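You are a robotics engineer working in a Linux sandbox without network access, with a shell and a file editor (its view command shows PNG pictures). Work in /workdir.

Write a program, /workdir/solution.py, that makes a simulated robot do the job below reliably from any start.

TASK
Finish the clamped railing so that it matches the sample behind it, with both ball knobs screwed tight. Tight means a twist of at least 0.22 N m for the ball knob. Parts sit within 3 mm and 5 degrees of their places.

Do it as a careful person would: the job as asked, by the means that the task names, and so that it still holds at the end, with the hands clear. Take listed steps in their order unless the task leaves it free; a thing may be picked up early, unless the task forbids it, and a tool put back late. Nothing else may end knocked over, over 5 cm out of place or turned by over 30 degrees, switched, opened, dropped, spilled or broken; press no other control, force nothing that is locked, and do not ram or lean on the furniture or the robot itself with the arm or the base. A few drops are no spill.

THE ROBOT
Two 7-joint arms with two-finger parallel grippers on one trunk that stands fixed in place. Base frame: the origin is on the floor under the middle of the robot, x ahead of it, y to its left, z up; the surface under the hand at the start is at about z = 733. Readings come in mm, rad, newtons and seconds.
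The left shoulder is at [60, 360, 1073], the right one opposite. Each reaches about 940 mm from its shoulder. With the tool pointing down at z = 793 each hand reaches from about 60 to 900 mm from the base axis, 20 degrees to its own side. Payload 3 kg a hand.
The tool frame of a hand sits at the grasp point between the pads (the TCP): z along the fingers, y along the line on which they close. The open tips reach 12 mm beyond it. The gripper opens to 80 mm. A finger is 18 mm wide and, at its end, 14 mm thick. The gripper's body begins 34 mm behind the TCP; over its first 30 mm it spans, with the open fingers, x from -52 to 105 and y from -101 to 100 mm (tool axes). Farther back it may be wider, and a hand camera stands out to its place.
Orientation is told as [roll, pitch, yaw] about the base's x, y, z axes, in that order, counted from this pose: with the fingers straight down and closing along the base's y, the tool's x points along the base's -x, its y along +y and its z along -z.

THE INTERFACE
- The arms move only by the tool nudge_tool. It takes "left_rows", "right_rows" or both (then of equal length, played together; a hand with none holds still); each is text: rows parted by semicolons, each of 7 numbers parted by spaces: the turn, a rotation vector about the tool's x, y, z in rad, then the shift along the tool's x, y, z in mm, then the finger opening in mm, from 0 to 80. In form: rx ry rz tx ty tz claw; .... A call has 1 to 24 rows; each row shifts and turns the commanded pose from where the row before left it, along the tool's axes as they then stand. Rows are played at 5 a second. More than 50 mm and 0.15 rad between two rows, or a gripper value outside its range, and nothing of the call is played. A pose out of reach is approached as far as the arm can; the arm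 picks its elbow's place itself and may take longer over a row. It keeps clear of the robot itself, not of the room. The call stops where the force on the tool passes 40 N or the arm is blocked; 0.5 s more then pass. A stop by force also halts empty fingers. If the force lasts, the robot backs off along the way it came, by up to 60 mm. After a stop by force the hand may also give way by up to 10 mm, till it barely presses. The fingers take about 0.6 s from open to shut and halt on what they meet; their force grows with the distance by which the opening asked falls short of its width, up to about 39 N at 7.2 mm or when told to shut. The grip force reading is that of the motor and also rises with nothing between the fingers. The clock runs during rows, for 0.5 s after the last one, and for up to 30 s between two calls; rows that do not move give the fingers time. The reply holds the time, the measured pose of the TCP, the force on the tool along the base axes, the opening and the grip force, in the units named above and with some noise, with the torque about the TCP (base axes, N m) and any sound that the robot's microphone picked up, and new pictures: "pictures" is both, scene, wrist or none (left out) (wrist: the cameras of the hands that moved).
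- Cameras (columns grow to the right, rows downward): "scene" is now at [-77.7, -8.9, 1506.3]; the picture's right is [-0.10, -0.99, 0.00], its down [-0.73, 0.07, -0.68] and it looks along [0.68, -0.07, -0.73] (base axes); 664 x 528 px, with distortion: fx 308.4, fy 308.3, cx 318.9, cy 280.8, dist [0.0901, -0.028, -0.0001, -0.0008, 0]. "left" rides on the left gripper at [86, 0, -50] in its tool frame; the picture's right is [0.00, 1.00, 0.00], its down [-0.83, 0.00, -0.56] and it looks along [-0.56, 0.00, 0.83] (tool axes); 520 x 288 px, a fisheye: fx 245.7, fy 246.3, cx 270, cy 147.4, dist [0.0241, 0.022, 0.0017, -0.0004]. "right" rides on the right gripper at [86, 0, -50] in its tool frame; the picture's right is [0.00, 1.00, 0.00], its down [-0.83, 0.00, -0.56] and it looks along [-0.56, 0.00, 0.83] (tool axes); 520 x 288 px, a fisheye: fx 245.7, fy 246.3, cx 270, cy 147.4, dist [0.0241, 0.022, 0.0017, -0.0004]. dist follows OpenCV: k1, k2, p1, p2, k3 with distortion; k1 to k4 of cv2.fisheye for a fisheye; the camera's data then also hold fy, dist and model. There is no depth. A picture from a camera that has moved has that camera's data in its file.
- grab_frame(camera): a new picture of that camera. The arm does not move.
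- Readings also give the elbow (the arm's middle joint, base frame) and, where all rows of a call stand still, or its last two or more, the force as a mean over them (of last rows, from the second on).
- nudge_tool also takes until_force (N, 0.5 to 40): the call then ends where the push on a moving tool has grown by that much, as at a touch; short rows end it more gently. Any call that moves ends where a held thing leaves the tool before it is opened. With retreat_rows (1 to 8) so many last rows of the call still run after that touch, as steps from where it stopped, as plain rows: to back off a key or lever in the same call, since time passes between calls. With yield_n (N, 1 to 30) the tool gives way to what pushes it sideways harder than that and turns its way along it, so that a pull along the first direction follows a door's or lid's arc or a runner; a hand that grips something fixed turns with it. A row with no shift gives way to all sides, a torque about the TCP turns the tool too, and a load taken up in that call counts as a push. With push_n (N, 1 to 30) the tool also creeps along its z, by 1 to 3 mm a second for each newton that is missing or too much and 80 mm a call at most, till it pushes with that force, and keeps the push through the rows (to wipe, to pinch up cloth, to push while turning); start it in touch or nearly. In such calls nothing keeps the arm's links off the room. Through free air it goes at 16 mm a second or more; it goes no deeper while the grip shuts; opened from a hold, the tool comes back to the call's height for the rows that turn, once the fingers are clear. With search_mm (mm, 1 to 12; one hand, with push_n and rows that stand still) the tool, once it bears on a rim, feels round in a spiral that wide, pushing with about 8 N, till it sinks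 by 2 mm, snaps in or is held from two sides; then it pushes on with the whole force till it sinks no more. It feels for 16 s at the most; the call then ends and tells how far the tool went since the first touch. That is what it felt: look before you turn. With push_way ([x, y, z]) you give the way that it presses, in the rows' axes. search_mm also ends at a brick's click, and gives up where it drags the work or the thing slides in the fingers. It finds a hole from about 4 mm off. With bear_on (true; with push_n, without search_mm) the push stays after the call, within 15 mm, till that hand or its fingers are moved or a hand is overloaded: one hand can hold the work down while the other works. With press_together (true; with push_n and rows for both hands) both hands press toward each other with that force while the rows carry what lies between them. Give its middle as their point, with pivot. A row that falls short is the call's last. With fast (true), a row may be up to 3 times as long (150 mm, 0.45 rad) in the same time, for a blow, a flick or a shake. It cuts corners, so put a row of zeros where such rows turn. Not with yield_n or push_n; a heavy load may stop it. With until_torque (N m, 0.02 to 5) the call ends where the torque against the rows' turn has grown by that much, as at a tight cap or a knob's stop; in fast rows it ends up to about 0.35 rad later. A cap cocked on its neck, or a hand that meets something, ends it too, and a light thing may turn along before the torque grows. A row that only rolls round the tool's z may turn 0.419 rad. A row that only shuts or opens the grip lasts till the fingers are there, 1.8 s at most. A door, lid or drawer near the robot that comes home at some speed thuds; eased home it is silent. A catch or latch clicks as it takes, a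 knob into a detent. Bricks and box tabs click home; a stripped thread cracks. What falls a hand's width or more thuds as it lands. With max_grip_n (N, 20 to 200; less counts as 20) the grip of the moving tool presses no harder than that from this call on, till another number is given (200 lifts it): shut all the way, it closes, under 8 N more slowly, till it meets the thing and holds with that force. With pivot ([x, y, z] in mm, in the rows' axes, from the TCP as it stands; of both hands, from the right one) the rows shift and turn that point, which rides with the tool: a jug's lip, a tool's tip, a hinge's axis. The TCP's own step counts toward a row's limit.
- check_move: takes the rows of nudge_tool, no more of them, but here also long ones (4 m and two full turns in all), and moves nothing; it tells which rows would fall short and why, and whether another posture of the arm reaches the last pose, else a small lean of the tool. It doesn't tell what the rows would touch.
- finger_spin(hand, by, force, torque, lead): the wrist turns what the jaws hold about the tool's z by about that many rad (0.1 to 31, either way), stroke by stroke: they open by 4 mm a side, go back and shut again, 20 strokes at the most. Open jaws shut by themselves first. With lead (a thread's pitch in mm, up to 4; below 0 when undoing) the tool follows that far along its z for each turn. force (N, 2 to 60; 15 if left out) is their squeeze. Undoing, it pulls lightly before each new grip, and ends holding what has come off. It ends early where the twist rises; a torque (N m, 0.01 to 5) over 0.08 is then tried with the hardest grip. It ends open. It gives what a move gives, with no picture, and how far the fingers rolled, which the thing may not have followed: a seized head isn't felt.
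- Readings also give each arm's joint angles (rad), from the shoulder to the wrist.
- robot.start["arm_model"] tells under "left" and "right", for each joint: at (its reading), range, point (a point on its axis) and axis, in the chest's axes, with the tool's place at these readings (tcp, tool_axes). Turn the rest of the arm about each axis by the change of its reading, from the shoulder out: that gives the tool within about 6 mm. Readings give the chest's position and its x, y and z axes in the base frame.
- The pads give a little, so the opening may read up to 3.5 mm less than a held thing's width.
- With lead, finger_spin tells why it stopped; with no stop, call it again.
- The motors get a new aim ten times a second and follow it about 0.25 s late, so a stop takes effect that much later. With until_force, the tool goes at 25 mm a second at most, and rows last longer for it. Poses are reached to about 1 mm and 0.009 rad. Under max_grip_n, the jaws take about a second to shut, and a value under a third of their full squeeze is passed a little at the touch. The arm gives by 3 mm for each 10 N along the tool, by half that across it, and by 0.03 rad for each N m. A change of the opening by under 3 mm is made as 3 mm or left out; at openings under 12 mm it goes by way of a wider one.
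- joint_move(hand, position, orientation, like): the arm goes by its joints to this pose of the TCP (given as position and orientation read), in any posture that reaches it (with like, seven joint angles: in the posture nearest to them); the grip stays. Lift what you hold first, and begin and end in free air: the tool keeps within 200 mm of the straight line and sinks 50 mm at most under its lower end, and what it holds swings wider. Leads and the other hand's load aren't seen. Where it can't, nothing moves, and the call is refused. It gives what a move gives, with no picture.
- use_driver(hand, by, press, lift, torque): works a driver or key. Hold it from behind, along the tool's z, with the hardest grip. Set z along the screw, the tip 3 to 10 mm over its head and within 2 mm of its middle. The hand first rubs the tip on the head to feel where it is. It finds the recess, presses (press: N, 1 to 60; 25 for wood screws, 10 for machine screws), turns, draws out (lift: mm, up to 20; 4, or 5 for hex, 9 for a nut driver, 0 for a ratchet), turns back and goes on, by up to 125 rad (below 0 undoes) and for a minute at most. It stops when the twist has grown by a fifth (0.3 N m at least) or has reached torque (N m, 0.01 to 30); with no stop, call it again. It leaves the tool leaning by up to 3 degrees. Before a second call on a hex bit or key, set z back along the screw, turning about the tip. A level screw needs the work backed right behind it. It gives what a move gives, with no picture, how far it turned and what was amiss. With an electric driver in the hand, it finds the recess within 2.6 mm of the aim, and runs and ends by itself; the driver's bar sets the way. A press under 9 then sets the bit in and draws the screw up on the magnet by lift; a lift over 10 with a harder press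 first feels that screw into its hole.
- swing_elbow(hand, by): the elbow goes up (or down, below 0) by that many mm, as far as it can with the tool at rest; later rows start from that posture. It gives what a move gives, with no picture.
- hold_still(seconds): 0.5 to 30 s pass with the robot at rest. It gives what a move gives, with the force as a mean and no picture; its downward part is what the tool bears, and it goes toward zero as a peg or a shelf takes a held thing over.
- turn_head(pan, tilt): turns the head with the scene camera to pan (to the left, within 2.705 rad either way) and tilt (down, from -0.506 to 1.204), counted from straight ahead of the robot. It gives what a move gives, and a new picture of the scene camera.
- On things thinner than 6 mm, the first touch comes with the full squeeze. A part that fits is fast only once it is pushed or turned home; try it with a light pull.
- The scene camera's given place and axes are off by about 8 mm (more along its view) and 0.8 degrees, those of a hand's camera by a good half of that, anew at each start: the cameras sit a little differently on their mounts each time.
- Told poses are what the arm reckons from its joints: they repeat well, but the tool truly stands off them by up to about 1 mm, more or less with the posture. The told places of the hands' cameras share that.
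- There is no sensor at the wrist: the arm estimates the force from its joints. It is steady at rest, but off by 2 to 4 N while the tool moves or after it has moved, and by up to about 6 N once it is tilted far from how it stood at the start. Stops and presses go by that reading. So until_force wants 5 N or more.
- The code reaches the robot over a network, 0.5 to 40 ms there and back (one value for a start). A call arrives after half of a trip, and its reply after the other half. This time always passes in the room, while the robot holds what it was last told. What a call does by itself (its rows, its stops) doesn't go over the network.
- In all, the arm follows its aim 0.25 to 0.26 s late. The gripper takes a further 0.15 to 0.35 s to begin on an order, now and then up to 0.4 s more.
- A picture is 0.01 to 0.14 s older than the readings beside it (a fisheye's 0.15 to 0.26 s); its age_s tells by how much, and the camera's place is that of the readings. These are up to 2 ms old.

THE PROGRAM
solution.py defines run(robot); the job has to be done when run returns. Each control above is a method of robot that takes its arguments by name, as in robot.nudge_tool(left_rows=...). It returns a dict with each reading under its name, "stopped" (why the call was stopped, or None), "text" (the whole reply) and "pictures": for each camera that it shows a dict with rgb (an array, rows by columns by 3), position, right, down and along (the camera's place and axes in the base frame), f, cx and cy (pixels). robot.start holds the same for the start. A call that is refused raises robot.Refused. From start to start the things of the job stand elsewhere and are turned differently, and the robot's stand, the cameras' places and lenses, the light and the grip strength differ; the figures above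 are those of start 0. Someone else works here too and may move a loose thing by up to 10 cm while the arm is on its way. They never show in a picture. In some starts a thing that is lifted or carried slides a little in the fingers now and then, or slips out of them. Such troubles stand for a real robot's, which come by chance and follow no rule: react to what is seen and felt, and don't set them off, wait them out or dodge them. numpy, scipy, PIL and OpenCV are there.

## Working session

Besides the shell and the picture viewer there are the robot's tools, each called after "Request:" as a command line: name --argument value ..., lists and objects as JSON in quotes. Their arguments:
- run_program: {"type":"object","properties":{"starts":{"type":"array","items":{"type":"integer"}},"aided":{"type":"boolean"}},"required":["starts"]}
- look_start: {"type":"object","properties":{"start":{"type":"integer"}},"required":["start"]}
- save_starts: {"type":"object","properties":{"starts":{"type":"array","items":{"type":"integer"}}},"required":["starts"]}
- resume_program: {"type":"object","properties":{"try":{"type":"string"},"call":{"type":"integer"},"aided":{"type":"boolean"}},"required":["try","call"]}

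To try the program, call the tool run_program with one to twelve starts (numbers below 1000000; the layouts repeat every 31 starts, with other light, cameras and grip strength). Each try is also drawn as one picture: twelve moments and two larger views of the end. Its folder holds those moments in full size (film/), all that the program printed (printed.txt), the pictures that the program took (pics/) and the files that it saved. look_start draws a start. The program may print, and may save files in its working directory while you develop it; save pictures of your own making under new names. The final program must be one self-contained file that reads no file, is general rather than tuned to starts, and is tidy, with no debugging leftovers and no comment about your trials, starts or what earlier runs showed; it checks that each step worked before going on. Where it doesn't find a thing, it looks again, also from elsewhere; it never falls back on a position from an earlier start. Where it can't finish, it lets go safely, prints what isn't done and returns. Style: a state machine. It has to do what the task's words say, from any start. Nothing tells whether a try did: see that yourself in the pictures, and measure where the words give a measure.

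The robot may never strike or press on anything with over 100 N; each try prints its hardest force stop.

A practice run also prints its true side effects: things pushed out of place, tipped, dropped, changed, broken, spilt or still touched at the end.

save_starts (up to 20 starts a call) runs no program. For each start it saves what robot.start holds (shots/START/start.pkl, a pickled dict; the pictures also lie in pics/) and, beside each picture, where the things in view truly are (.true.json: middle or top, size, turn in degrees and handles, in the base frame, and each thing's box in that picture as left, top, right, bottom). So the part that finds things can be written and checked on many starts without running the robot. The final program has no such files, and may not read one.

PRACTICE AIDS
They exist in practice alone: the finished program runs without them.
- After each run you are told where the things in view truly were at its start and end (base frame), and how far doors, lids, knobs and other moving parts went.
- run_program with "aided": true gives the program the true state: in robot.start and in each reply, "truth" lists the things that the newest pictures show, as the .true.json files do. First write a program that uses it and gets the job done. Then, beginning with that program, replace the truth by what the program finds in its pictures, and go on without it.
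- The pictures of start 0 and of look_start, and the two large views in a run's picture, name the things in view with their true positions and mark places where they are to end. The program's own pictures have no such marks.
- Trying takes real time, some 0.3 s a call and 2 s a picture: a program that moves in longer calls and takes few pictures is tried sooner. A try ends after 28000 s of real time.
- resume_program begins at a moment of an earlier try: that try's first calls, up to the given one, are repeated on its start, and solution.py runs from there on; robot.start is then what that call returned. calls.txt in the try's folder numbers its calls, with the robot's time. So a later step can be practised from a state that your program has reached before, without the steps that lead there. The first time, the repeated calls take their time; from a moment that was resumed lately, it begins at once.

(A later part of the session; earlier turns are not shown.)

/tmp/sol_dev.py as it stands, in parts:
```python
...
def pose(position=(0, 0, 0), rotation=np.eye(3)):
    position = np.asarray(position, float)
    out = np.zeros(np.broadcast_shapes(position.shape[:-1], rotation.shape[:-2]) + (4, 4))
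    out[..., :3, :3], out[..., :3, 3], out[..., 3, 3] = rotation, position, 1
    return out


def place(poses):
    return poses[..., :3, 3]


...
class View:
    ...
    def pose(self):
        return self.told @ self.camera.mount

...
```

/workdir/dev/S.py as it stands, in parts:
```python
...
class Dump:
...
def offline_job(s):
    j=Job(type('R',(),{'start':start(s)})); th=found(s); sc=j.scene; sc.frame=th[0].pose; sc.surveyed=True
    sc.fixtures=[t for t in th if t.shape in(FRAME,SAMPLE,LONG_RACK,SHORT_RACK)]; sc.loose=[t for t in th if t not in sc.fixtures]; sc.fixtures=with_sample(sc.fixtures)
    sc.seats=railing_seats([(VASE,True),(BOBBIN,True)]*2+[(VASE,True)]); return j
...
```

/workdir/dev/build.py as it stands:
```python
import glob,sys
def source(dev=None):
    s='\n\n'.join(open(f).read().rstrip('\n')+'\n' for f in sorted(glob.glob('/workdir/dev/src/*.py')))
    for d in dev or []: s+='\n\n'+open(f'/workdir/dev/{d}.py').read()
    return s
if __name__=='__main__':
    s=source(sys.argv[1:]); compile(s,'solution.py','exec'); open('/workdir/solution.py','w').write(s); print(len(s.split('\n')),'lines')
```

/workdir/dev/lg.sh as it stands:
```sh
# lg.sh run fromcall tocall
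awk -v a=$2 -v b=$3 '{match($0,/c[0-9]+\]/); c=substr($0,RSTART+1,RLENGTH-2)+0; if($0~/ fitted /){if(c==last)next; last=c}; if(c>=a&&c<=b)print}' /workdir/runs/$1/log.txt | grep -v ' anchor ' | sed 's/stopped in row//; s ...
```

```bash
cd /workdir; cat dev/src/07_rig.py dev/src/08_scene.py
```

```text
# ---------------------------------------------------------------- the robot

FREE_PACE, LOADED_PACE, SLOW_PACE = (40, 0.13), (28, 0.1), (10, 0.05)


class Rig:
    """Keeps the readings and the commanded poses, and turns paths into rows."""
    HIGH = 1140.0

    def __init__(self, robot):
        self.robot, self.readings = robot, dict(robot.start)
        chest = pose(self.readings["chest position"], np.array(self.readings["chest axes"]).T)
        self.arms = {hand: Arm(self.readings["arm_model"][hand], chest) for hand in HANDS}
        self.cameras = {name: Camera(np.repeat([5, 0.009] if name in HANDS else [10, 0.015], 3))
                        for name in HANDS + ("scene",)}
        self.aims = {hand: self.tool(hand) for hand in HANDS}
        self.openings = {hand: min(self.width(hand), 80) for hand in HANDS}
        pictures = self.readings["pictures"]
        self.mounts = {hand: inverse(self.tool(hand)) @ told_pose(pictures[hand]) for hand in HANDS}
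        balance([self.view(name, picture) for name, picture in pictures.items()])

    def call(self, control, **arguments):
        try:
            reply = getattr(self.robot, control)(**arguments)
        except self.robot.Refused as refusal:
            raise Setback(f"{control} was refused: {refusal}") from None
        self.readings.update(reply)
        return reply

    def tool(self, hand):
        rotation = Rotation.from_euler("xyz", self.readings[f"{hand}_orientation"]).as_matrix()
        return pose(self.readings[f"{hand}_position"], rotation @ TOOL_DOWN)

    def joints(self, hand):
        return np.array(self.readings[f"{hand}_joint angles"], float)

    def width(self, hand):
        return self.readings[f"{hand}_gripper_width"]

    def other_arm(self, hand):
        """Points along the arm and across the hand that is not this one."""
        other = other_hand(hand)
        across = carried(self.tool(other), np.array([[0, -60, -60], [0, 60, -60], [60, 0, -40]]))
        return np.concatenate([self.arms[other].links(self.joints(other)[None])[0], across])

    def view(self, name, picture):
        boxes = [hand_boxes(self.tool(hand), self.width(hand)) for hand in HANDS]
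        for hand in set(HANDS) - {name}:
            arm = self.arms[hand]
            links = arm.links(self.joints(hand)[None])[0]
            links = np.concatenate([links, np.linspace(arm.shoulder, links[0], 4)[:-1]])
            boxes += [(pose(links), np.full((len(links), 3), 65.0)),
                      (self.tool(hand)[None] @ pose([70, 0, -60]), np.array([[40.0, 18, 28]]))]
        told = self.tool(name) @ self.mounts[name] if name in HANDS else told_pose(picture)
        return View(picture, told, self.cameras[name], joined(*boxes))

    def look(self, name):
        return self.view(name, self.call("grab_frame", camera=name)["pictures"][name])

    def settle_aim(self, hand, aim):
        """The commanded pose cannot be far from the measured one; after a stop it is not known otherwise."""
        tool = self.tool(hand)
        gap = inverse(tool) @ aim
        shift, spin = place(gap), turn_vector(axes(gap))
        believed = np.linalg.norm(shift) < 2.5 and np.linalg.norm(spin) < 0.02
        lag = pose(np.clip(shift, -0.8, 0.8), turn(np.clip(spin, -0.005, 0.005)))
        self.aims[hand] = tool @ lag if believed else tool

    def play(self, hand, path, opening=None, **options):
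        """Leads the tool through some poses and lets it come to rest; gives why it stopped, if it did."""
        if opening is not None:
            self.openings[hand] = float(np.clip(opening, 0, 80))
        path = list(path)
        path += [path[-1] if path else self.aims[hand]] * 2
        while path:
            part, path = path[:24], path[24:]
            steps = inverse(np.array([self.aims[hand]] + part[:-1])) @ np.array(part)
            rows = "; ".join(" ".join(f"{x:.5f}" for x in (*spin, *shift, self.openings[hand]))
                             for spin, shift in zip(turn_vector(axes(steps)), place(steps)))
            stopped = self.call("nudge_tool", **{f"{hand}_rows": rows}, **options)["stopped"]
            self.settle_aim(hand, self.tool(hand) if stopped else part[-1])
            if stopped:
                return stopped
        return None

    def glide(self, hand, goal, pace=SLOW_PACE, **options):
        """A straight move; gives why it stopped, if it did."""
        start = self.aims[hand]
        shift, spin = place(goal) - place(start), turn_vector(axes(goal) @ axes(start).T)
        count = int(np.ceil(max(np.linalg.norm(shift) / pace[0], np.linalg.norm(spin) / pace[1], 1)))
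        shares = np.arange(1, count + 1)[:, None] / count
        return self.play(hand, pose(place(start) + shares * shift, turn(shares * spin) @ axes(start)), **options)

    def grip(self, hand, *openings):
        """Moves only the fingers, through these openings."""
        self.openings[hand] = float(np.clip(openings[-1], 0, 80))
        rows = "; ".join(f"0 0 0 0 0 0 {opening:.1f}" for opening in np.clip(openings + openings[-1:] * 3, 0, 80))
        self.call("nudge_tool", **{f"{hand}_rows": rows})

    def holding(self, hand):
        return self.openings[hand] == 0 and self.width(hand) > 7

    def miss(self, hand, goal):
        """How far the tool is from a pose, with 0.01 rad counted as 1 mm."""
        gap = inverse(goal) @ self.tool(hand)
        return max(np.linalg.norm(place(gap)), 100 * np.linalg.norm(turn_vector(axes(gap))))

    def facing(self, hand, goal):
        """A pose high over the table, and the easy posture for it in which the whole arm faces a goal."""
        arm = self.arms[hand]
        high = arm.poses(arm.drawn_in(arm.course(goal), self.HIGH))
        return high, arm.solve(high[None])[0][0]

    def swing(self, hand, goal, joints):
        """Goes by the joints to a pose high over the table."""
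        angles = Rotation.from_matrix(axes(goal) @ TOOL_DOWN).as_euler("xyz")
        self.call("joint_move", hand=hand, position=place(goal).tolist(), orientation=angles.tolist(),
                  like=joints.tolist())
        self.settle_aim(hand, goal)

    def route(self, hand, goal, terrain, load=None, opening=None, start=None):
        cloud = hand_cloud(hand, self.width(hand))
        if opening is not None:
            cloud = np.concatenate([cloud, finger_cloud(opening)])
        if load is not None:
            cloud = np.concatenate([cloud, load])
        tool, joints = start or (self.aims[hand], self.joints(hand))
        return find_route(self.arms[hand], joints, tool, goal, cloud, terrain,
                          self.other_arm(hand), FREE_PACE if load is None else LOADED_PACE)

    def reaches(self, hand, stops, terrain, load=None, opening=None, start=None):
        """Whether there is a route to the first of some poses, and the arm can go straight on through the others."""
        arm = self.arms[hand]
        last_stretch = arm.poses(steps_along(arm.course(np.array(stops)), *SLOW_PACE))
        if not terrain.room(carried(last_stretch, body_cloud(hand))).all():
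            return False
        path = self.route(hand, stops[0], terrain, load, opening, start)
        if path is None:
            return False
        postures = arm.follow(start[1] if start else self.joints(hand), np.concatenate([path, last_stretch]))
        return postures is not None and (terrain.link_room(arm.links(postures)) > LINK_GAP).all()

    def travel(self, hand, goal, terrain, load=None, opening=None):
        """Takes the hand, and the points of its load, to a pose through free air; False if there is no way."""
        path = self.route(hand, goal, terrain, load, opening)
        if path is None:
            return False
        stopped = self.play(hand, path, opening)
        if not stopped and 2 < self.miss(hand, goal) < 40:
            stopped = self.glide(hand, goal)
        if stopped or self.miss(hand, goal) > 4:
            raise Setback(f"the {hand} hand did not get there: {stopped or 'it fell short'}")
        return True

    def rest_pose(self, hand):
        arm = self.arms[hand]
        side = np.sign(arm.shoulder[1])
        return arm.poses(np.array([arm.shoulder[0] + 330, arm.shoulder[1] + side * 230, self.HIGH, 0, 0, side * 0.3]))

    def park(self, hand, terrain):
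        """Takes a hand to its side of the table, with the fingers as they are, and the arm to an easy posture."""
        rest, arm = self.rest_pose(hand), self.arms[hand]
        easy = arm.solve(rest[None])[0][0]
        if self.miss(hand, rest) > 5 and not self.travel(hand, rest, terrain):
            high = arm.course(self.aims[hand])
            high[:3] = arm.drawn_in(high, 1180)[:3]
            self.glide(hand, shifted(self.aims[hand], 60 * UP), until_force=15)
            self.glide(hand, arm.poses(high), LOADED_PACE)
        if np.abs(self.joints(hand) - easy).max() > 0.25 and place(self.tool(hand))[2] > self.HIGH - 40:
            self.swing(hand, rest, easy)
        if self.miss(hand, rest) > 30:
            raise Setback(f"the {hand} hand did not get back to its side")

    def viewpoints(self, hand, points, distance, terrain, boxes, merit):
        """Tool poses from which a hand's camera sees some points, best first; merit(cameras) adds to their scores."""
        arm, target = self.arms[hand], points.mean(0)
        leans = [(0, 0)] + [size * yawed(a)[:2, 0] for size in (0.3, 0.6) for a in np.arange(6) * np.pi / 3]
        course = np.array([[0, 0, 0, *lean, yaw] for lean in leans for yaw in np.arange(12) * np.pi / 6])
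        rotations = axes(arm.poses(course))
        sight = rotations @ unit(np.array([-0.46, 0, 0.89]))
        ranges = distance * np.array([1, 1.25, 1.55, 1.9])[:, None, None]
        tools = pose(target - ranges * sight - rotations @ place(HAND_CAMERA), rotations).reshape(-1, 4, 4)
        tools = tools[(place(tools)[:, 0] > 300) & (terrain.room(carried(tools, hand_cloud(hand, 80)[::2])) >= 20)
                      & (place(tools)[:, 2] > TABLE + 90)]
        if len(tools):
            joints, slack = arm.solve(tools)
            links = arm.links(joints)
            clear = (terrain.link_room(links) > 25) & clear_of_arm(links, tools, self.other_arm(hand))
            tools = tools[(slack > 0.15) & clear]
        if not len(tools):
            return tools
        cameras = tools @ HAND_CAMERA
        x, y, z = np.moveaxis(carried(inverse(cameras), points), -1, 0)
        seen = (np.abs(np.arctan2(x, np.hypot(y, z))) < 0.85) & (np.abs(np.arctan2(y, z) + 0.08) < 0.43)
        seen &= ~hidden(place(cameras)[:, None], points, boxes)
        score = 4 * seen.mean(1) - 1.5 * np.log(np.linalg.norm(place(cameras) - target, axis=1) / distance)
        score -= 0.5 * angle_between(tools[:, :3, 2], -UP)
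        detour = (arm.course(tools) - arm.course(self.aims[hand])) * [1, 1, 1, 200, 200, 150]
        score -= np.linalg.norm(detour, axis=1) / 900
        return tools[np.argsort(-score - merit(cameras))]

    def look_at(self, hand, points, distance, terrain, boxes, merit):
        """A picture of some points by a hand's camera, or None if the hand finds no place for it."""
        for tool in self.viewpoints(hand, points, distance, terrain, boxes, merit)[:6]:
            if self.travel(hand, tool, terrain, opening=80):
                return self.look(hand)
        return None
# ---------------------------------------------------------------- what is known of the table

HOLES = grid(SLOT_X, [0], [2])
FRAME_MARKS = np.concatenate([HOLES, grid([-POST_X, POST_X], [0], [STUD_TOP])])


def guard(low, high, at=pose()):
    """A block of space to keep out of."""
    return Thing(Shape("guard", [block(low, high, "other", 100)]), at)


class Scene:
    """Finds and keeps the poses of the frame, the fixed things round it and the parts."""

    def __init__(self, rig):
        self.rig, self.frame, self.surveyed = rig, None, False
        self.fixtures, self.loose, self.seats = [], [], []

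    def fitted(self):
        return [seat.part for seat in self.seats if seat.part]

    def things(self, but=None):
        return [thing for thing in self.fixtures + self.loose + self.fitted() if thing is not but]

    def take(self, part):
        """Notes that a part has left the table or its seat."""
        self.loose = [other for other in self.loose if other is not part]
        for seat in self.seats:
            if seat.part is part:
                seat.part, seat.emptied = None, True

    def missing(self):
        """The shapes of the parts that are neither fitted nor known to lie somewhere."""
        shapes = [seat.shape for seat in self.seats if not seat.part]
        for part in self.loose:
            shapes.remove(part.shape)
        return shapes

    def missing_racks(self):
        return [shape for shape in (LONG_RACK, SHORT_RACK) if all(thing.shape is not shape for thing in self.fixtures)]

    def all_found(self):
        return not self.missing() and not self.missing_racks()

    def open_seats(self):
        """The empty seats whose turn it is."""
        empty = [seat for seat in self.seats if not seat.part]
        return [seat for seat in empty if seat.stage == empty[0].stage]

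    def guards(self):
        """Wherever something may stand that has not been found yet."""
        if self.frame is None:
            return [guard((350, -800, TABLE), (1150, 800, TABLE + 320))]
        zones = [((-450, -400, -36), (450, -120, 290)), ((-700, -120, -36), (700, 400, 30)),
                 ((-700, -120, -36), (-250, 400, 160)), ((250, -120, -36), (700, 400, 160))]
        return [guard(*zone, self.frame) for zone in zones if not self.surveyed]

    def terrain(self, but=None, extra=()):
        return Terrain(self.things(but) + self.guards() + list(extra))

    def park(self):
        terrain = self.terrain()
        for hand in HANDS:
            self.rig.park(hand, terrain)

    def sight_frame(self):
        """A picture by the head's camera that shows the frame, and where it shows it; the head turns if it has to."""
        pan, tilt = self.rig.readings["head pan, tilt"]
        for turn_by in (0, -0.3, 0.3, -0.6, 0.6):
            if turn_by:
                self.rig.call("turn_head", pan=pan + turn_by, tilt=tilt)
            view = self.rig.look("scene")
            rough = find_frame(view, np.arange(500, 900, 12), np.arange(-600, 601, 12))
            if rough is not None:
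                return view, rough
        raise Setback("the frame is not in sight")

    def locate(self):
        """Finds the frame by a hand's camera from high up, and moves the head's, which is farther off, to agree."""
        head, rough = self.sight_frame()
        marks, (x, y, _) = carried(rough, FRAME_MARKS), place(rough)
        for hand in HANDS if y > 0 else HANDS[::-1]:
            view = self.rig.look_at(hand, marks, 350, self.terrain(), solids([]), lambda cameras: 0)
            self.park()
            if view is None:
                continue
            balance([view], rough)
            frame = find_frame(view, x + np.arange(-90, 91, 9), y + np.arange(-90, 91, 9))
            if frame is not None:
                mount = inverse(head.told) @ frame @ inverse(rough) @ head.pose
                head.camera.adjust(np.append(place(mount), turn_vector(axes(mount))))
                self.frame, self.fixtures = frame, [Thing(FRAME, frame)]
                return
        raise Setback("the hands' cameras do not show the frame")

    def tour(self, hand, targets, varied=False):
        """Pictures of sets of points, given in the frame's axes, each from some distance."""
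        terrain, boxes, views = self.terrain(), solids(self.things()), []

        def novelty(cameras):
            target = points.mean(0)
            angles = [angle_between(place(cameras) - target, view.eye - target)
                      + 0.5 * np.linalg.norm(turn_vector(axes(cameras) @ axes(view.pose).T), axis=1) for view in views]
            return 2 * np.minimum(np.min(angles, axis=0), 1.3) if varied and views else 0

        for local, distance in targets:
            points = carried(self.frame, local)
            view = self.rig.look_at(hand, points, distance, terrain, boxes, novelty)
            views += [view] if view else []
        return views

    def side_view(self, hand, thing, boxes, axis):
        """A picture of a thing against a plain background, and along an axis if that can be had."""
        others, cloud = self.things(thing), thing.shape.cloud
        points = carried(thing.pose, cloud[::max(1, len(cloud) // 30)])
        alike = solids(others, thing.shape.colours[-1])

        def clarity(cameras):
            plain = ~backed(place(cameras)[:, None], points, alike, 3)
            return 3 * plain.mean(1) + 2 * np.abs(unit(place(cameras) - place(thing.pose)) @ axis)

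        return self.rig.look_at(hand, points, 260, self.terrain(thing, [thing]), joined(solids(others), boxes), clarity)

    def table_views(self, close_ups=False, distance=330):
        """Pictures of the whole table by all cameras; with close_ups, also of the frame's holes from several sides."""
        zones = [((0, 100, 200, 300), (-48, -90, -160)), ((250, 370, 490), (-120, 20, 160)),
                 ((0, 120, 240), (50, 150, 280))]
        views = [self.rig.look("scene")]
        for hand, side in zip(HANDS, (1, -1)):
            if close_ups:
                views += self.tour(hand, [(FRAME_MARKS, 330), (HOLES, 200), (HOLES, 280), (HOLES, 240)], varied=True)
            views += self.tour(hand, [(grid(side * np.array(xs), ys, [-20]), distance) for xs, ys in zones])
            self.rig.park(hand, self.terrain())
        return views

    def calibrate(self, views):
        """Fits the frame and the mounts of the cameras to each other, from several first guesses."""
        cameras, results = list(self.rig.cameras.values()), []
        before = [camera.offset for camera in cameras]
        for shift in grid((-12, 0, 12), (-12, 0, 12), [0]):
            fit = fit_shape(FRAME, shifted(self.frame, shift), views, [], level_prior(TABLE + FRAME_FOOT, give=0.5),
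                            (22, 16, 12, 8, 6, 4, 2.5, 2), cameras)
            results.append((fit, [camera.offset for camera in cameras]))
            for camera, offset in zip(cameras, before):
                camera.adjust(offset)
        fit, offsets = max(results, key=lambda result: result[0].support)
        if fit.support < 0.65:
            raise Setback("the cameras do not agree on where the frame is")
        for camera, offset in zip(cameras, offsets):
            camera.adjust(offset)
        self.frame = self.fixtures[0].pose = fit.pose

    def read_pattern(self, views):
        """Finds the sample and learns from it which baluster goes where."""
        sample = find_sample(views, self.frame)
        if sample is None:
            raise Setback("the sample is not in sight")
        boxes = solids(self.fixtures)
        pattern = read_sample(views, sample, boxes)
        for hand in HANDS:
            if pattern is None:
                points = carried(inverse(self.frame) @ sample, grid(SLOT_X, [0], [30, 120]))
                views = views + self.tour(hand, [(points, 300), (points, 380)], varied=True)
                self.rig.park(hand, self.terrain())
                pattern = read_sample(views, sample, boxes)
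        if pattern is None:
            raise Setback("the sample's balusters cannot be made out")
        self.seats = railing_seats(pattern)
        self.fixtures.append(Thing(SAMPLE, sample))
        self.fixtures += [Thing(seat.shape, sample @ seat.local) for seat in self.seats if seat.stage == 0]

    def take_stock(self, views):
        """Finds the loose parts anew, and the racks not known yet; a part that has not moved keeps its record."""
        for seat in self.seats:
            if seat.part and self.gone(seat.part, views):
                seat.part, seat.tight = None, False
        earlier, self.loose, racks = self.loose, [], self.missing_racks()
        for thing in find_parts(views, self.frame, self.things(), self.missing() + racks):
            same = [old for old in earlier
                    if old.shape is thing.shape and np.linalg.norm(place(old.pose - thing.pose)) < 8]
            record = replace(same[0], pose=thing.pose) if same else thing
            (self.fixtures if thing.shape in racks else self.loose).append(record)
        self.surveyed = self.surveyed or not self.missing()

    def gone(self, thing, views):
        """Whether views that have a thing's place in sight do not show it there."""
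        found = [find_edges(view, thing.shape, thing.pose, self.things(thing), 4) for view in views]
        shown = sum((edges.weights > 0.3).sum() for edges in found)
        due = sum(((edges.weights > 0.3) | edges.due).sum() for edges in found)
        return due > 0.3 * len(outline(thing.shape, np.array([300.0, 0, 300]))[0]) and shown < 0.35 * due

    def refit(self, part, views, reaches=(8, 5, 3, 2), swing=0.03):
        """Corrects a loose part's pose by new views; False if they do not show it about there."""
        def prior(at):
            spin = turn_vector(axes(aligning(part.shape, part.pose, at)))
            return np.append(spin / [0.01, 0.01, swing], (at[2, 3] - part.pose[2, 3]) / 0.3)

        fit = fit_shape(part.shape, part.pose, views, self.things(part), prior, reaches)
        if trusted(fit) and fit.error < 3:
            part.pose = fit.pose
        return trusted(fit)

    def anchor(self, views, held=None):
        """Takes out what each view is off by, so that it shows the frame where the frame is."""
        others = self.things(self.fixtures[0]) + [held] * bool(held)
        for view in views:
            fit = fit_shape(FRAME, self.frame, [view], others, near_prior(self.frame, 1.0, 0.002), (5, 3, 2))
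            if trusted(fit):
                view.told = self.frame @ inverse(fit.pose) @ view.told
        return views
```

```bash
cd /workdir; bash dev/lg.sh 035_start1079 0 400 200 | grep -vE "fit#|glide|    q " | head -70; tail -30 runs/037_start1110/calls.txt | cut -c1-150
```

```text
465 1362.4 s nudge_tool
466 1362.4 s grab_frame
467 1366.4 s nudge_tool
468 1367.5 s joint_move
469 1371.7 s nudge_tool
470 1371.8 s grab_frame
471 1374.6 s nudge_tool
472 1374.7 s grab_frame
473 1377.4 s nudge_tool
474 1377.4 s grab_frame
475 1381.0 s nudge_tool
476 1382.3 s joint_move
477 1389.1 s grab_frame
478 1397.0 s grab_frame
479 1401.2 s nudge_tool
480 1401.2 s grab_frame
481 1403.7 s nudge_tool
482 1403.7 s grab_frame
483 1406.4 s nudge_tool
484 1406.5 s grab_frame
485 1410.5 s nudge_tool
486 1414.7 s nudge_tool
487 1414.7 s grab_frame
488 1417.6 s nudge_tool
489 1417.6 s grab_frame
490 1420.3 s nudge_tool
491 1420.3 s grab_frame
492 1424.0 s nudge_tool
493 1425.3 s joint_move
494 1431.9 s grab_frameawk: fatal: cannot open file `/workdir/runs/035_start1079/log.txt' for reading: No such file or directory
```

View /workdir/runs/037_start1110/film.png

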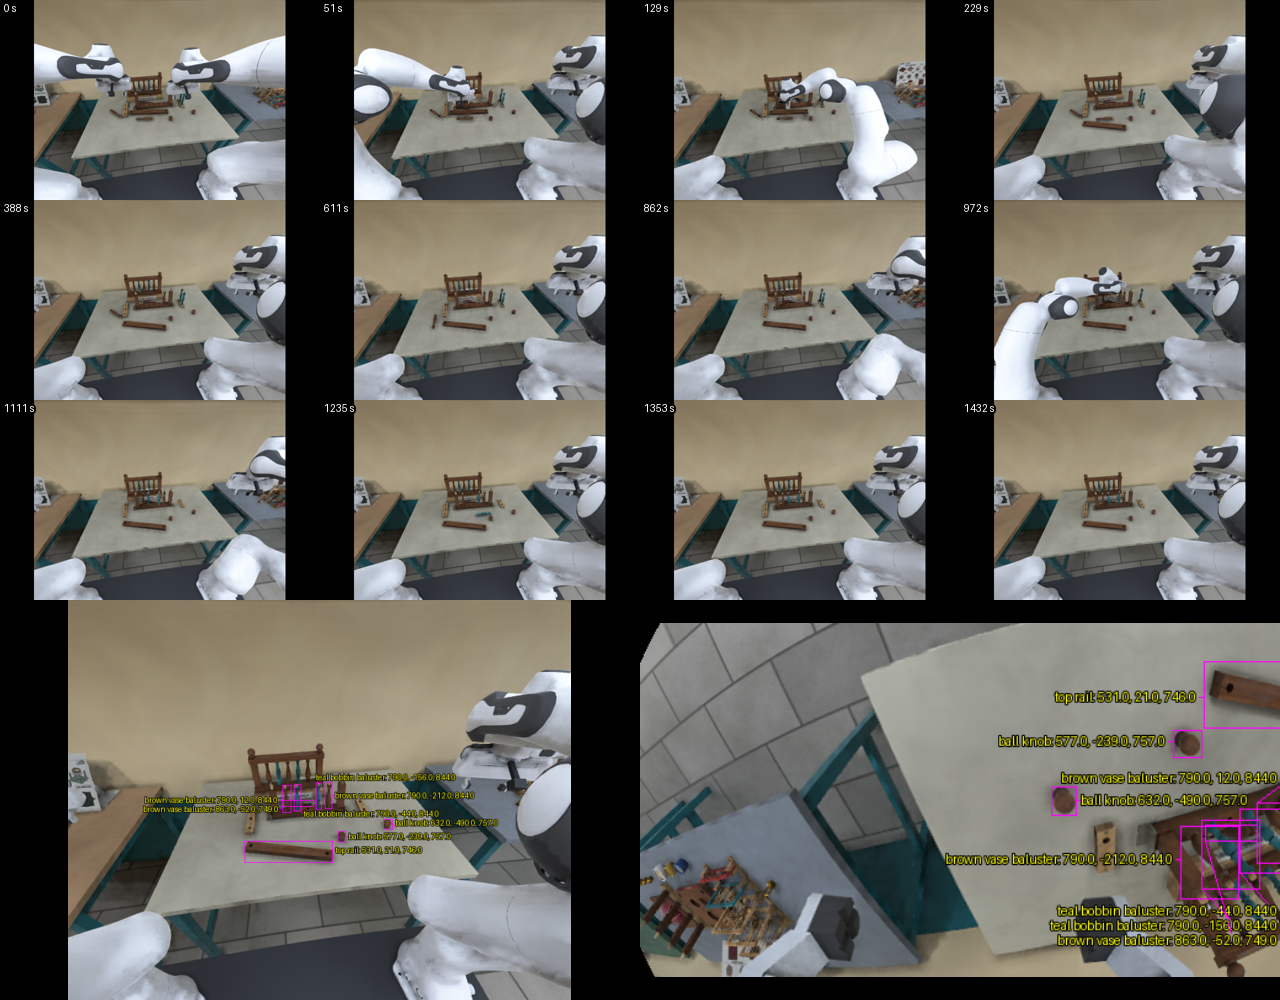

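```bash
cd /workdir; for r in 027_start25 027_start56 027_start87 028_start1017 031_start2040; do echo == $r; ls runs/$r | tr '\n' ' '; echo; [ -f runs/$r/log.txt ] && grep -E "SHOVE|SETBACK|PICK brown|GIVE|FINISH" runs/$r/log.txt | cut -c1-170 | head -24; done
```

```text
== 027_start25
calls.txt film film.png log.txt pics printed.txt solution.py 
[140s c61] SHOVE brown baluster [855.4 -21.9 748.5] r(37,29,t-2)o0s-0.2   (array([18.7, -4.3,  0. ]), array([11.7, -2.7,  0. ]))
[204s c75] PICK brown baluster [613.5  11.6 748.9] l(71,30,t0)o40s1.0 seat  
[287s c102] PICK brown baluster [728.9 305.2 749.8] l(-31,0,t-0)o57s2.6   
[329s c122] PICK brown baluster [530.  300.8 749. ] r(71,45,t0)o50s2.0 seat  
[562s c183] SETBACK the teal baluster did not come up: stopped in row 5 (right hand): the held thing left the tool; the commanded pose is now the measured one
== 027_start56
calls.txt dump.pkl film film.png log.txt pics printed.txt solution.py 
[138s c61] SHOVE brown baluster [855.  -22.1 748.5] r(37,29,t-2)o0s-0.2   (array([ 10.6, -39.4,   0. ]), array([  3.6, -37.8,   0. ]))
[205s c75] SHOVE brown baluster [863.3 -51.3 748.1] r(68,-14,t2)o0s0.0   (array([23. , -6.9,  0. ]), array([11.5, -3.5,  0. ]))
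[259s c87] PICK brown baluster [873.5 -52.7 748.1] r(36,15,t4,k-32)o42s-3.3   
[312s c97] SETBACK the brown baluster did not come up: stopped in row 4 (right hand): the held thing left the tool; the commanded pose is now the measured one
[360s c121] PICK brown baluster [875.5 -80.4 748.4] r(36,15,t4,k-32)o42s-2.6   
[421s c131] SETBACK the brown baluster did not come up: stopped in row 4 (right hand): the held thing left the tool; the commanded pose is now the measured one
[469s c155] PICK brown baluster [867.4 -94.7 748.7] r(36,15,t-6,k-32)o42s-2.4   
[538s c178] SETBACK the brown baluster did not stay where it was laid
[583s c202] PICK brown baluster [ 520.1 -251.8  748.5] r(71,45,t0)o50s2.2 seat  
[646s c232] PICK brown baluster [612.9  11.6 748.5] l(71,30,t0)o40s1.0 seat  
[698s c259] PICK brown baluster [727.6 306.3 748.5] l(-31,0,t-0)o57s2.6   
[753s c282] PICK brown baluster [535.8 301.  748.4] l(71,45,t0)o50s2.3 seat  
[998s c398] SETBACK the ball knob did not come up: stopped in row 8 (right hand): the held thing left the tool; the commanded pose is now the measured one
[1618s c504] FINISH
== 027_start87
log.txt pics printed.txt solution.py 
[134s c61] SHOVE brown baluster [855.  -22.2 748. ] r(37,29,t-2)o0s-0.2   (array([ 10.7, -39.4,   0. ]), array([  3.7, -37.8,   0. ]))
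[200s c75] SHOVE brown baluster [864.2 -51.9 748. ] r(68,-14,t2)o0s0.4   (array([23. , -6.9,  0. ]), array([11.5, -3.4,  0. ]))
[258s c89] SHOVE brown baluster [873.7 -53.4 748. ] r(37,36,t-2)o0s1.3   (array([ 9.1, -3. ,  0. ]), array([ 5.7, -1.9,  0. ]))
[316s c104] SHOVE brown baluster [878.4 -56.1 748. ] r(37,36,t-2)o0s1.5   (array([  1.5, -25.8,   0. ]), array([ -2. , -24.7,   0. ]))
[355s c119] SHOVE brown baluster [876.2 -80.4 747.9] r(37,36,t-2)o0s1.5   (array([-13. ,  -8.1,   0. ]), array([-9.7, -9.3,  0. ]))
[421s c133] SHOVE brown baluster [848.  -83.5 747.9] r(68,-14,t1)o0s0.3   (array([23.5, -4.9,  0. ]), array([11.8, -2.4,  0. ]))
[484s c146] SHOVE brown baluster [864.9 -86.3 747.9] r(37,29,t-2)o0s1.9   (array([  3.3, -25.6,   0. ]), array([ -0.2, -24.7,   0. ]))
[553s c162] SHOVE brown baluster [ 862.7 -111.6  747.8] r(37,29,t-2)o0s1.4   (array([  6.4, -14. ,   0. ]), array([  2.9, -13.1,   0. ]))
== 028_start1017
calls.txt dump.pkl film film.png log.txt pics printed.txt solution.py 
[128s c60] SHOVE brown baluster [854.9 -22.2 747.9] r(37,29,t-2)o0s-0.2   (array([ 10.6, -39.4,   0. ]), array([  3.6, -37.8,   0. ]))
[195s c74] PICK brown baluster [727.6 304.9 748.6] l(-31,0,t-0)o57s2.6   
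[260s c94] PICK brown baluster [620.3 300.1 748.6] r(71,45,t0)o50s2.1 seat  
[311s c103] SETBACK the brown baluster did not come up: stopped in row 5 (right hand): the held thing left the tool; the commanded pose is now the measured one
[359s c128] SHOVE brown baluster [862.5 -56.9 748.6] r(68,-14,t2)o0s0.5   (array([23.2, -6.2,  0. ]), array([11.6, -3.1,  0. ]))
[424s c140] SHOVE brown baluster [876.6 -60.3 748.5] r(37,36,t-2)o0s1.5   (array([ -8.3, -60.2,   0. ]), array([-11.7, -59.2,   0. ]))
[486s c155] PICK brown baluster [ 869.5 -102.5  748.4] r(36,15,t-1,k-32)o42s-2.5   
[572s c181] PICK brown baluster [ 501.6 -460.5  748.9] r(71,45,t0)o50s2.2 seat  
[627s c209] PICK brown baluster [613.  300.7 748.5] r(71,45,t0)o50s1.3 seat  
[691s c237] PICK brown baluster [613.   11.2 748.6] r(-31,0,t0)o57s2.6   
[732s c258] PICK brown baluster [500.  219.9 748.6] l(71,45,t0)o50s2.2 seat  
[1452s c441] FINISH
== 031_start2040
calls.txt dump.pkl film film.png log.txt pics printed.txt solution.py 
```

```bash
cd /workdir/dev; export OMP_NUM_THREADS=1 OPENBLAS_NUM_THREADS=1; nproc; cat > t100.py <<'E'
from S import *
j=offline_job(25); sc=j.scene
print('frame',place(sc.frame))
for t in sc.fixtures+sc.loose: print(t.shape.name,place(t.pose),t.pose[:3,2])
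print(j.rig.arms['left'].shoulder,j.rig.arms['right'].shoulder)
E
python3 t100.py; cat src/02_shapes.py | sed -n 1,228p
```

```text
1
frame [790.42 -99.71 768.86]
frame [790.42 -99.71 768.86] [-0. -0.  1.]
sample [967.84 -10.76 828.42] [-0. -0.  1.]
rack [770.52 210.12 743.25] [-0.  0.  1.]
rack [ 795.53 -410.02  743.21] [0. 0. 1.]
brown baluster [ 971.03 -122.82  903.26] [-0. -0.  1.]
teal baluster [969.35 -66.84 903.34] [-0. -0.  1.]
brown baluster [967.67 -10.87 903.42] [-0. -0.  1.]
teal baluster [965.99  45.1  903.5 ] [-0. -0.  1.]
brown baluster [964.31 101.08 903.58] [-0. -0.  1.]
teal baluster [ 760.23 -410.41  828.12] [ 0. -0.  1.]
teal baluster [ 830.53 -409.91  828.01] [-0. -0.  1.]
brown baluster [727.62 305.17 749.49] [-0.69 -0.73 -0.04]
brown baluster [613.38  11.4  748.91] [ 0.1   0.99 -0.04]
brown baluster [855.2  -21.93 748.61] [-0.22 -0.97 -0.04]
top rail [699.37 -34.38 745.88] [0. 0. 1.]
ball knob [ 632.72 -490.17  761.09] [-0. -0.  1.]
ball knob [ 577.46 -238.8   760.98] [0. 0. 1.]
[  60.1  360.  1072.9] [  60.1 -360.  1072.9]
# ---------------------------------------------------------------- shapes of the things

class Piece:
    """A convex solid of one colour, with points along its edges and the two faces that meet there."""

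    def __init__(self, corners, colour, spacing):
        self.corners, self.colour = corners, colour
        self.low, self.high = corners.min(0), corners.max(0)
        hull = ConvexHull(corners)
        self.planes = np.unique(hull.equations.round(5), axis=0)
        rows = []
        for face, (normal, others) in enumerate(zip(hull.equations[:, :3], hull.neighbors)):
            for side, other in enumerate(others):
                if other > face and normal @ hull.equations[other, :3] < 0.9999:
                    a, b = corners[np.delete(hull.simplices[face], side)]
                    count = max(1, round(np.linalg.norm(b - a) / spacing))
                    for share in (np.arange(count) + 0.5) / count:
                        rows.append([a + share * (b - a), unit(b - a), normal, hull.equations[other, :3]])
        self.edges = np.array(rows)


def block(low, high, colour, spacing=6.0):
    return Piece(grid(*zip(low, high)), colour, spacing)


def turned(profile, colour, x=0.0, z=0.0):
    """A solid of revolution about the z axis from (height, radius) pairs."""
    ring = np.linspace(0, 2 * np.pi, 20, endpoint=False)
    corners = [[x + 1.006 * r * np.cos(a), 1.006 * r * np.sin(a), z + s] for s, r in profile for a in ring]
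    return Piece(np.array(corners), colour, 3.5)


def mirrored(profile):
    return [(-s, r) for s, r in profile]


class Shape:
    """A union of convex pieces; holes are (x, y, z, radius) in faces that look along z."""

    def __init__(self, name, pieces, holes=(), round_=False):
        self.name, self.pieces, self.round = name, pieces, round_
        self.holes = np.array(holes, float).reshape(-1, 4)
        self.edges = np.concatenate([p.edges for p in pieces])
        self.edge_colours = np.concatenate([[p.colour] * len(p.edges) for p in pieces])
        points = np.concatenate([p.corners for p in pieces] + [self.edges[:, 0]])
        self.skin = points[np.unique(np.round(points / 5), axis=0, return_index=True)[1]]
        self.cloud = points[np.unique(np.round(points / 12), axis=0, return_index=True)[1]]
        self.middles = pose([(p.low + p.high) / 2 for p in pieces])
        self.halves = np.array([(p.high - p.low) / 2 for p in pieces])
        self.colours = np.array([p.colour for p in pieces])


TENON = [(75, 7), (86, 7), (89, 4.5)]


def baluster(name, colour, both_ends, between):
    ends = [turned(TENON, "pale"), turned(mirrored(TENON), "pale")]
    profiles = both_ends + [mirrored(profile) for profile in both_ends] + between
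    return Shape(name, ends + [turned(profile, colour) for profile in profiles], round_=True)


VASE = baluster("brown baluster", "brown", [[(61, 8.3), (68.5, 12.8), (75, 12.9)]], [
    [(-61, 8.3), (-50, 13.1), (-40, 15.5), (-31, 16.7), (-15, 14.8), (0, 12.2), (15, 9.7)],
    [(15, 9.7), (27, 7.9)], [(27, 7.9), (47, 7.1)], [(47, 7.1), (55, 11.5), (61, 8.3)]])
BOBBIN = baluster("teal baluster", "teal",
                  [[(16, 9), (22, 13.1), (28, 7.9)], [(28, 7.9), (55, 7.9)], [(55, 7.9), (67, 13), (75, 13)]],
                  [[(-16, 9), (-8, 13.8), (8, 13.8), (16, 9)]])
BALUSTERS = (VASE, BOBBIN)
BALL = [(0.5 + 19.6 * np.sin(a), 19.6 * np.cos(a)) for a in np.radians(np.arange(-63, 82, 18))] + [(20, 0.5)]
KNOB = Shape("ball knob", [turned(BALL, "brown"), turned([(-28, 15.9), (-24, 15.9), (-17, 9.5)], "brown")], round_=True)
KNOB_BASE = 28.0

POST_X, SLOT_X = 178.0, 56.0 * np.arange(-2, 3)
FRAME_FOOT, POST_TOP, STUD_TOP = 36.0, 150.0, 188.0
RAIL = Shape("top rail", [block((-200, -23, -13), (200, 23, 13), "brown")],
             holes=[(x, 0, 13, 8.5) for x in (-POST_X, POST_X)])


def frame_pieces():
    """Bottom rail and posts, with the origin in the mouth of the middle hole and x along the rail."""
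    return [block((-200, -25, -FRAME_FOOT), (200, 25, 0), "brown")] + [
        block((x - 17, -17, 0), (x + 17, 17, POST_TOP), "brown") for x in (-POST_X, POST_X)]


FRAME = Shape("frame", frame_pieces() + [piece for x in (-POST_X, POST_X) for piece in (
    turned([(POST_TOP, 8), (171, 8), (174, 5.5)], "pale", x),
    turned([(174, 4), (STUD_TOP, 4)], "steel", x),
    block((x + np.sign(x) * 22 - 4, -28, -FRAME_FOOT), (x + np.sign(x) * 22 + 4, 28, -2), "steel"),
    block((x + np.sign(x) * 34 - 22, -32, -FRAME_FOOT), (x + np.sign(x) * 34 + 22, 32, 4 - FRAME_FOOT), "steel"))],
    holes=[(x, 0, 0, 7.2) for x in SLOT_X])
SAMPLE_FOOT = 94.0
SAMPLE = Shape("sample", frame_pieces() + [
    block((-200, -23, POST_TOP), (200, 23, 176), "brown"),
    block((-210, -50, -SAMPLE_FOOT), (210, 50, -FRAME_FOOT), "pale"),
    block((-130, -17, 0), (130, 17, POST_TOP), "other")]
    + [turned(BALL, "brown", x, 176 + KNOB_BASE) for x in (-POST_X, POST_X)])
LONG_RACK = Shape("rack", [block((-100, -20, -10), (100, 20, 10), "pale")])
SHORT_RACK = Shape("rack", [block((-65, -20, -10), (65, 20, 10), "pale")])


@dataclass(eq=False)
class Thing:
    shape: Shape
    pose: np.ndarray
    laid: bool = False
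    doubted: bool = False
    shoves: int = 0
    troubles: int = 0


LYING = {VASE: (16.0, -0.04), BOBBIN: (14.0, 0.0), KNOB: (20.0, 0.19)}
STANDING = {BOBBIN: 95.0, KNOB: KNOB_BASE, RAIL: 13.0, LONG_RACK: 10.0, SHORT_RACK: 10.0}


def resting(shape, x, y, yaw, lying):
    """Poses of a thing at rest on the table."""
    height, rise = LYING[shape] if lying else (STANDING[shape], 1.0)
    return pose(np.stack(np.broadcast_arrays(x, y, TABLE + height), -1), yawed(yaw) @ turn([0, -np.arccos(rise), 0]))


@dataclass(eq=False)
class Seat:
    """A part's place in the frame's axes, how high over it the part first touches, and when its turn comes."""
    shape: Shape
    local: np.ndarray
    entry: float
    stage: int
    part: Thing = None
    tight: bool = False
    emptied: bool = False


def railing_seats(pattern):
    """The seats for a pattern of (shape, foot down), in the order of work: vases first, from the posts inward."""
    slots = sorted(zip(SLOT_X, pattern), key=lambda slot: (slot[1][0] is not VASE, -abs(slot[0])))
    return ([Seat(shape, pose([x, 0, 75], turn([0 if foot_down else np.pi, 0, 0])), 14, 0)
             for x, (shape, foot_down) in slots]
            + [Seat(RAIL, pose([0, 0, POST_TOP + 13]), STUD_TOP - POST_TOP, 1)]
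            + [Seat(KNOB, pose([x, 0, POST_TOP + 26 + KNOB_BASE]), 12, 2) for x in (-POST_X, POST_X)])


def aligning(shape, at, goal):
    """The least rigid motion that brings a part to a pose; a round part may end spun about its axis."""
    spin = shortest_turn(at[:3, 2], goal[:3, 2]) if shape.round else turn_vector(axes(goal) @ axes(at).T)
    return pose(place(goal), turn(spin)) @ pose(-place(at))


def apart(shape, at, goal):
    """The farthest that any point of a part is from where it would be at another pose."""
    points = carried(at, shape.cloud)
    return np.linalg.norm(carried(aligning(shape, at, goal), points) - points, axis=1).max()


def solids(things, colour=None):
    """The boxes round the pieces of some things, or round those of one colour, as poses and half sizes."""
    chosen = [(t, (t.shape.colours == colour) | (colour is None)) for t in things]
    return (np.concatenate([t.pose @ t.shape.middles[own] for t, own in chosen] + [np.zeros((0, 4, 4))]),
            np.concatenate([t.shape.halves[own] for t, own in chosen] + [np.zeros((0, 3))]))


def joined(*boxes):
    return tuple(np.concatenate(part) for part in zip(*boxes))


def hidden(eyes, points, boxes, margin=1.0):
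    """Which lines of sight from the eyes to the points pass through one of the boxes."""
    eyes, points = np.broadcast_arrays(eyes, points)
    back, half = inverse(boxes[0]), boxes[1][:, None] + margin
    start = carried(back, eyes.reshape(-1, 3))
    way = carried(back, points.reshape(-1, 3)) - start
    way[np.abs(way) < 1e-9] = 1e-9
    a, b = (-half - start) / way, (half - start) / way
    enter, leave = np.minimum(a, b).max(-1), np.maximum(a, b).min(-1)
    return ((enter < leave) & (enter < 1) & (leave > 0)).any(0).reshape(points.shape[:-1])


def backed(eyes, points, boxes, margin=1.0):
    """Which lines of sight go on from the points to one of the boxes."""
    return hidden(points, points + 800 * unit(points - eyes), boxes, margin)


# ---------------------------------------------------------------- shape of a hand, in tool axes

HAND_CAMERA = pose([86, 0, -51], np.array([[0, 1, 0], [-0.827, 0, -0.562], [-0.562, 0, 0.827]]).T)
HAND_BODY = np.array([[(-32, -102, -100), (32, 102, -34)], [(-52, -16, -85), (-26, 16, -48)],
                      [(32, -14, -85), (106, 14, -34)], [(-48, -55, -165), (48, 55, -100)]], float)


def box_skin(low, high, spacing):
    points = grid(*[np.linspace(a, b, int(np.ceil((b - a) / spacing)) + 1) for a, b in zip(low, high)])
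    sides = (np.isclose(points, low) | np.isclose(points, high))[:, :2].any(1)
    return points[sides | np.isclose(points[:, 2], high[2])]


def tapered(points):
    """The housing narrows toward the fingers and toward its ends."""
    x, y, z = points.T
    return np.stack([x * (0.67 + ramp(-z, 34, 100) * (0.33 - 0.2 * (y / 102) ** 2)),
                     y * (0.95 + 0.05 * ramp(-z, 34, 50)), z], 1)


BODY_CLOUD = np.concatenate([tapered(box_skin(*HAND_BODY[0], 13))]
                            + [box_skin(low, high, step) for (low, high), step in zip(HAND_BODY[1:], (16, 15, 25))])
# The wrist's handle and the gripper's lead stand out on opposite sides; the hands are mirror images.
BUMPS = {hand: np.concatenate([box_skin((-39, 55, -145), (39, 96, -104), 18),
                               box_skin((-10, -100, -116), (10, -55, -100), 23)]) * [1, side, 1]
         for hand, side in zip(HANDS, (1, -1))}


def finger_cloud(opening):
    rings = [(12, 9, 14), (2, 9, 14), (-8, 9.5, 16), (-20, 10, 21), (-34, 10.5, 26)]
    return np.array([[x * width, side * (opening / 2 + y * thick), z] for z, width, thick in rings
                     for x in (-1, 0, 1) for y in (0, 0.5, 1) for side in (-1, 1)])


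def body_cloud(hand):
    return np.concatenate([BODY_CLOUD, BUMPS[hand]])


def hand_cloud(hand, opening):
    return np.concatenate([finger_cloud(opening), body_cloud(hand)])


def hand_boxes(tool, opening):
    """What a hand hides from a camera: the fingers and the body."""
    middles = [(0, side * (opening / 2 + y), z) for side in (-1, 1) for y, z in ((7, 0), (14, -23))] + [(0, 0, -67)]
    halves = [(10, 8, 13), (11, 15, 11)] * 2 + [(32, 102, 33)]
    return tool @ pose(middles), np.array(halves, float)
```

```bash
cd /workdir/dev; export OMP_NUM_THREADS=1 OPENBLAS_NUM_THREADS=1; cat > t101.py <<'E'
from S import *
for run in ('027_start56','028_start1017'):
    d=Dump(run)
    for k,st in enumerate(d.d['states']):
        if st[0] in('shove','pick'):
            for n,p,l in st[4]:
                if n=='VASE' and p[0,3]>830: print(run,k,st[0],st[1],place(p),'yaw',round(np.degrees(np.arctan2(p[1,2],p[0,2])),1))
    print([ (n,place(p)) for n,p in st[3] if n in('SAMPLE','FRAME')])
E
python3 t101.py; ls ../runs/037_start1110/pics | wc -l; cat t82.py; grep -n "" ../runs/037_start1110/calls.txt | sed -n 55,130p | awk '{printf "%s:%s:%s ",$1,$2,substr($4,1,5)}'
```

```text
027_start56 2 pick 40 [855.04 -22.08 748.47] yaw -103.0
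027_start56 6 shove 61 [855.04 -22.08 748.47] yaw -103.0
027_start56 8 shove 75 [863.3  -51.32 748.13] yaw -106.8
027_start56 10 pick 87 [873.54 -52.73 748.09] yaw -108.2
027_start56 14 pick 121 [875.5  -80.4  748.38] yaw -115.6
027_start56 18 pick 155 [867.38 -94.67 748.73] yaw -122.7
[('FRAME', array([789.9 , -99.74, 768.88])), ('SAMPLE', array([967.39, -11.04, 828.53]))]
028_start1017 2 pick 40 [854.92 -22.16 747.86] yaw -102.9
028_start1017 6 shove 60 [854.92 -22.16 747.86] yaw -102.9
028_start1017 8 pick 74 [862.72 -57.98 747.71] yaw -105.0
028_start1017 12 pick 94 [862.72 -57.98 747.71] yaw -105.0
028_start1017 16 shove 128 [862.47 -56.9  748.65] yaw -105.0
028_start1017 18 shove 140 [876.64 -60.33 748.53] yaw -106.9
028_start1017 20 pick 155 [ 869.52 -102.47  748.35] yaw -112.1
[('FRAME', array([789.96, -99.92, 768.66])), ('SAMPLE', array([967.53, -10.91, 827.59]))]
324
from S import *
run=sys.argv[1]; ims=[]
for n in sys.argv[2:]:
    f=glob.glob(f'../runs/{run}/pics/{n}_*.png')[0]; im=cv2.imread(f); p=json.load(open(f[:-3]+'json'))
    if 'scene' not in f:
        t=told_pose(p)@inverse(HAND_CAMERA); print(n,f[-9:-4],place(t),'z',t[:3,2],'y',t[:3,1])
    else: im=cv2.resize(im[190:400,180:450],None,fx=1.9,fy=1.9,interpolation=cv2.INTER_CUBIC)
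    cv2.putText(im,n,(5,20),0,0.7,(0,255,255),2); ims.append(im)
sheet(ims,W=1600)
55:55:146.2:nudge 56:56:146.3:grab_ 57:57:147.5:nudge 58:58:149.6:nudge 59:59:152.0:nudge 60:60:154.1:nudge 61:61:156.4:nudge 62:62:156.5:grab_ 63:63:161.1:nudge 64:64:161.1:grab_ 65:65:196.5:nudge 66:66:199.8:nudge 67:67:199.8:grab_ 68:68:203.4:nudge 69:69:203.5:grab_ 70:70:204.7:nudge 71:71:206.6:nudge 72:72:208.9:nudge 73:73:213.7:nudge 74:74:217.9:nudge 75:75:217.9:grab_ 76:76:223.5:nudge 77:77:227.6:nudge 78:78:228.7:nudge 79:79:228.8:grab_ 80:80:263.3:nudge 81:81:264.4:nudge 82:82:264.5:grab_ 83:83:268.1:nudge 84:84:268.1:grab_ 85:85:269.3:nudge 86:86:271.4:nudge 87:87:274.2:nudge 88:88:276.3:nudge 89:89:278.6:nudge 90:90:278.7:grab_ 91:91:284.2:nudge 92:92:284.2:grab_ 93:93:285.4:nudge 94:94:287.8:nudge 95:95:290.1:nudge 96:96:292.2:nudge 97:97:294.6:nudge 98:98:294.6:grab_ 99:99:298.0:nudge 100:100:299.3:joint 101:101:299.3:grab_ 102:102:334.8:nudge 103:103:337.5:nudge 104:104:337.6:grab_ 105:105:341.1:nudge 106:106:341.2:grab_ 107:107:342.4:nudge 108:108:344.5:nudge 109:109:347.3:nudge 110:110:349.4:nudge 111:111:351.7:nudge 112:112:351.8:grab_ 113:113:357.4:nudge 114:114:362.6:nudge 115:115:362.6:grab_ 116:116:366.7:nudge 117:117:366.7:grab_ 118:118:368.0:nudge 119:119:370.1:nudge 120:120:372.9:nudge 121:121:375.0:nudge 122:122:377.3:nudge 123:123:377.4:grab_ 124:124:377.4:grab_ 125:125:381.5:nudge 126:126:385.5:nudge 127:127:386.6:nudge 128:128:388.4:joint 129:129:388.5:grab_ 130:130:422.4:nudge 
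```

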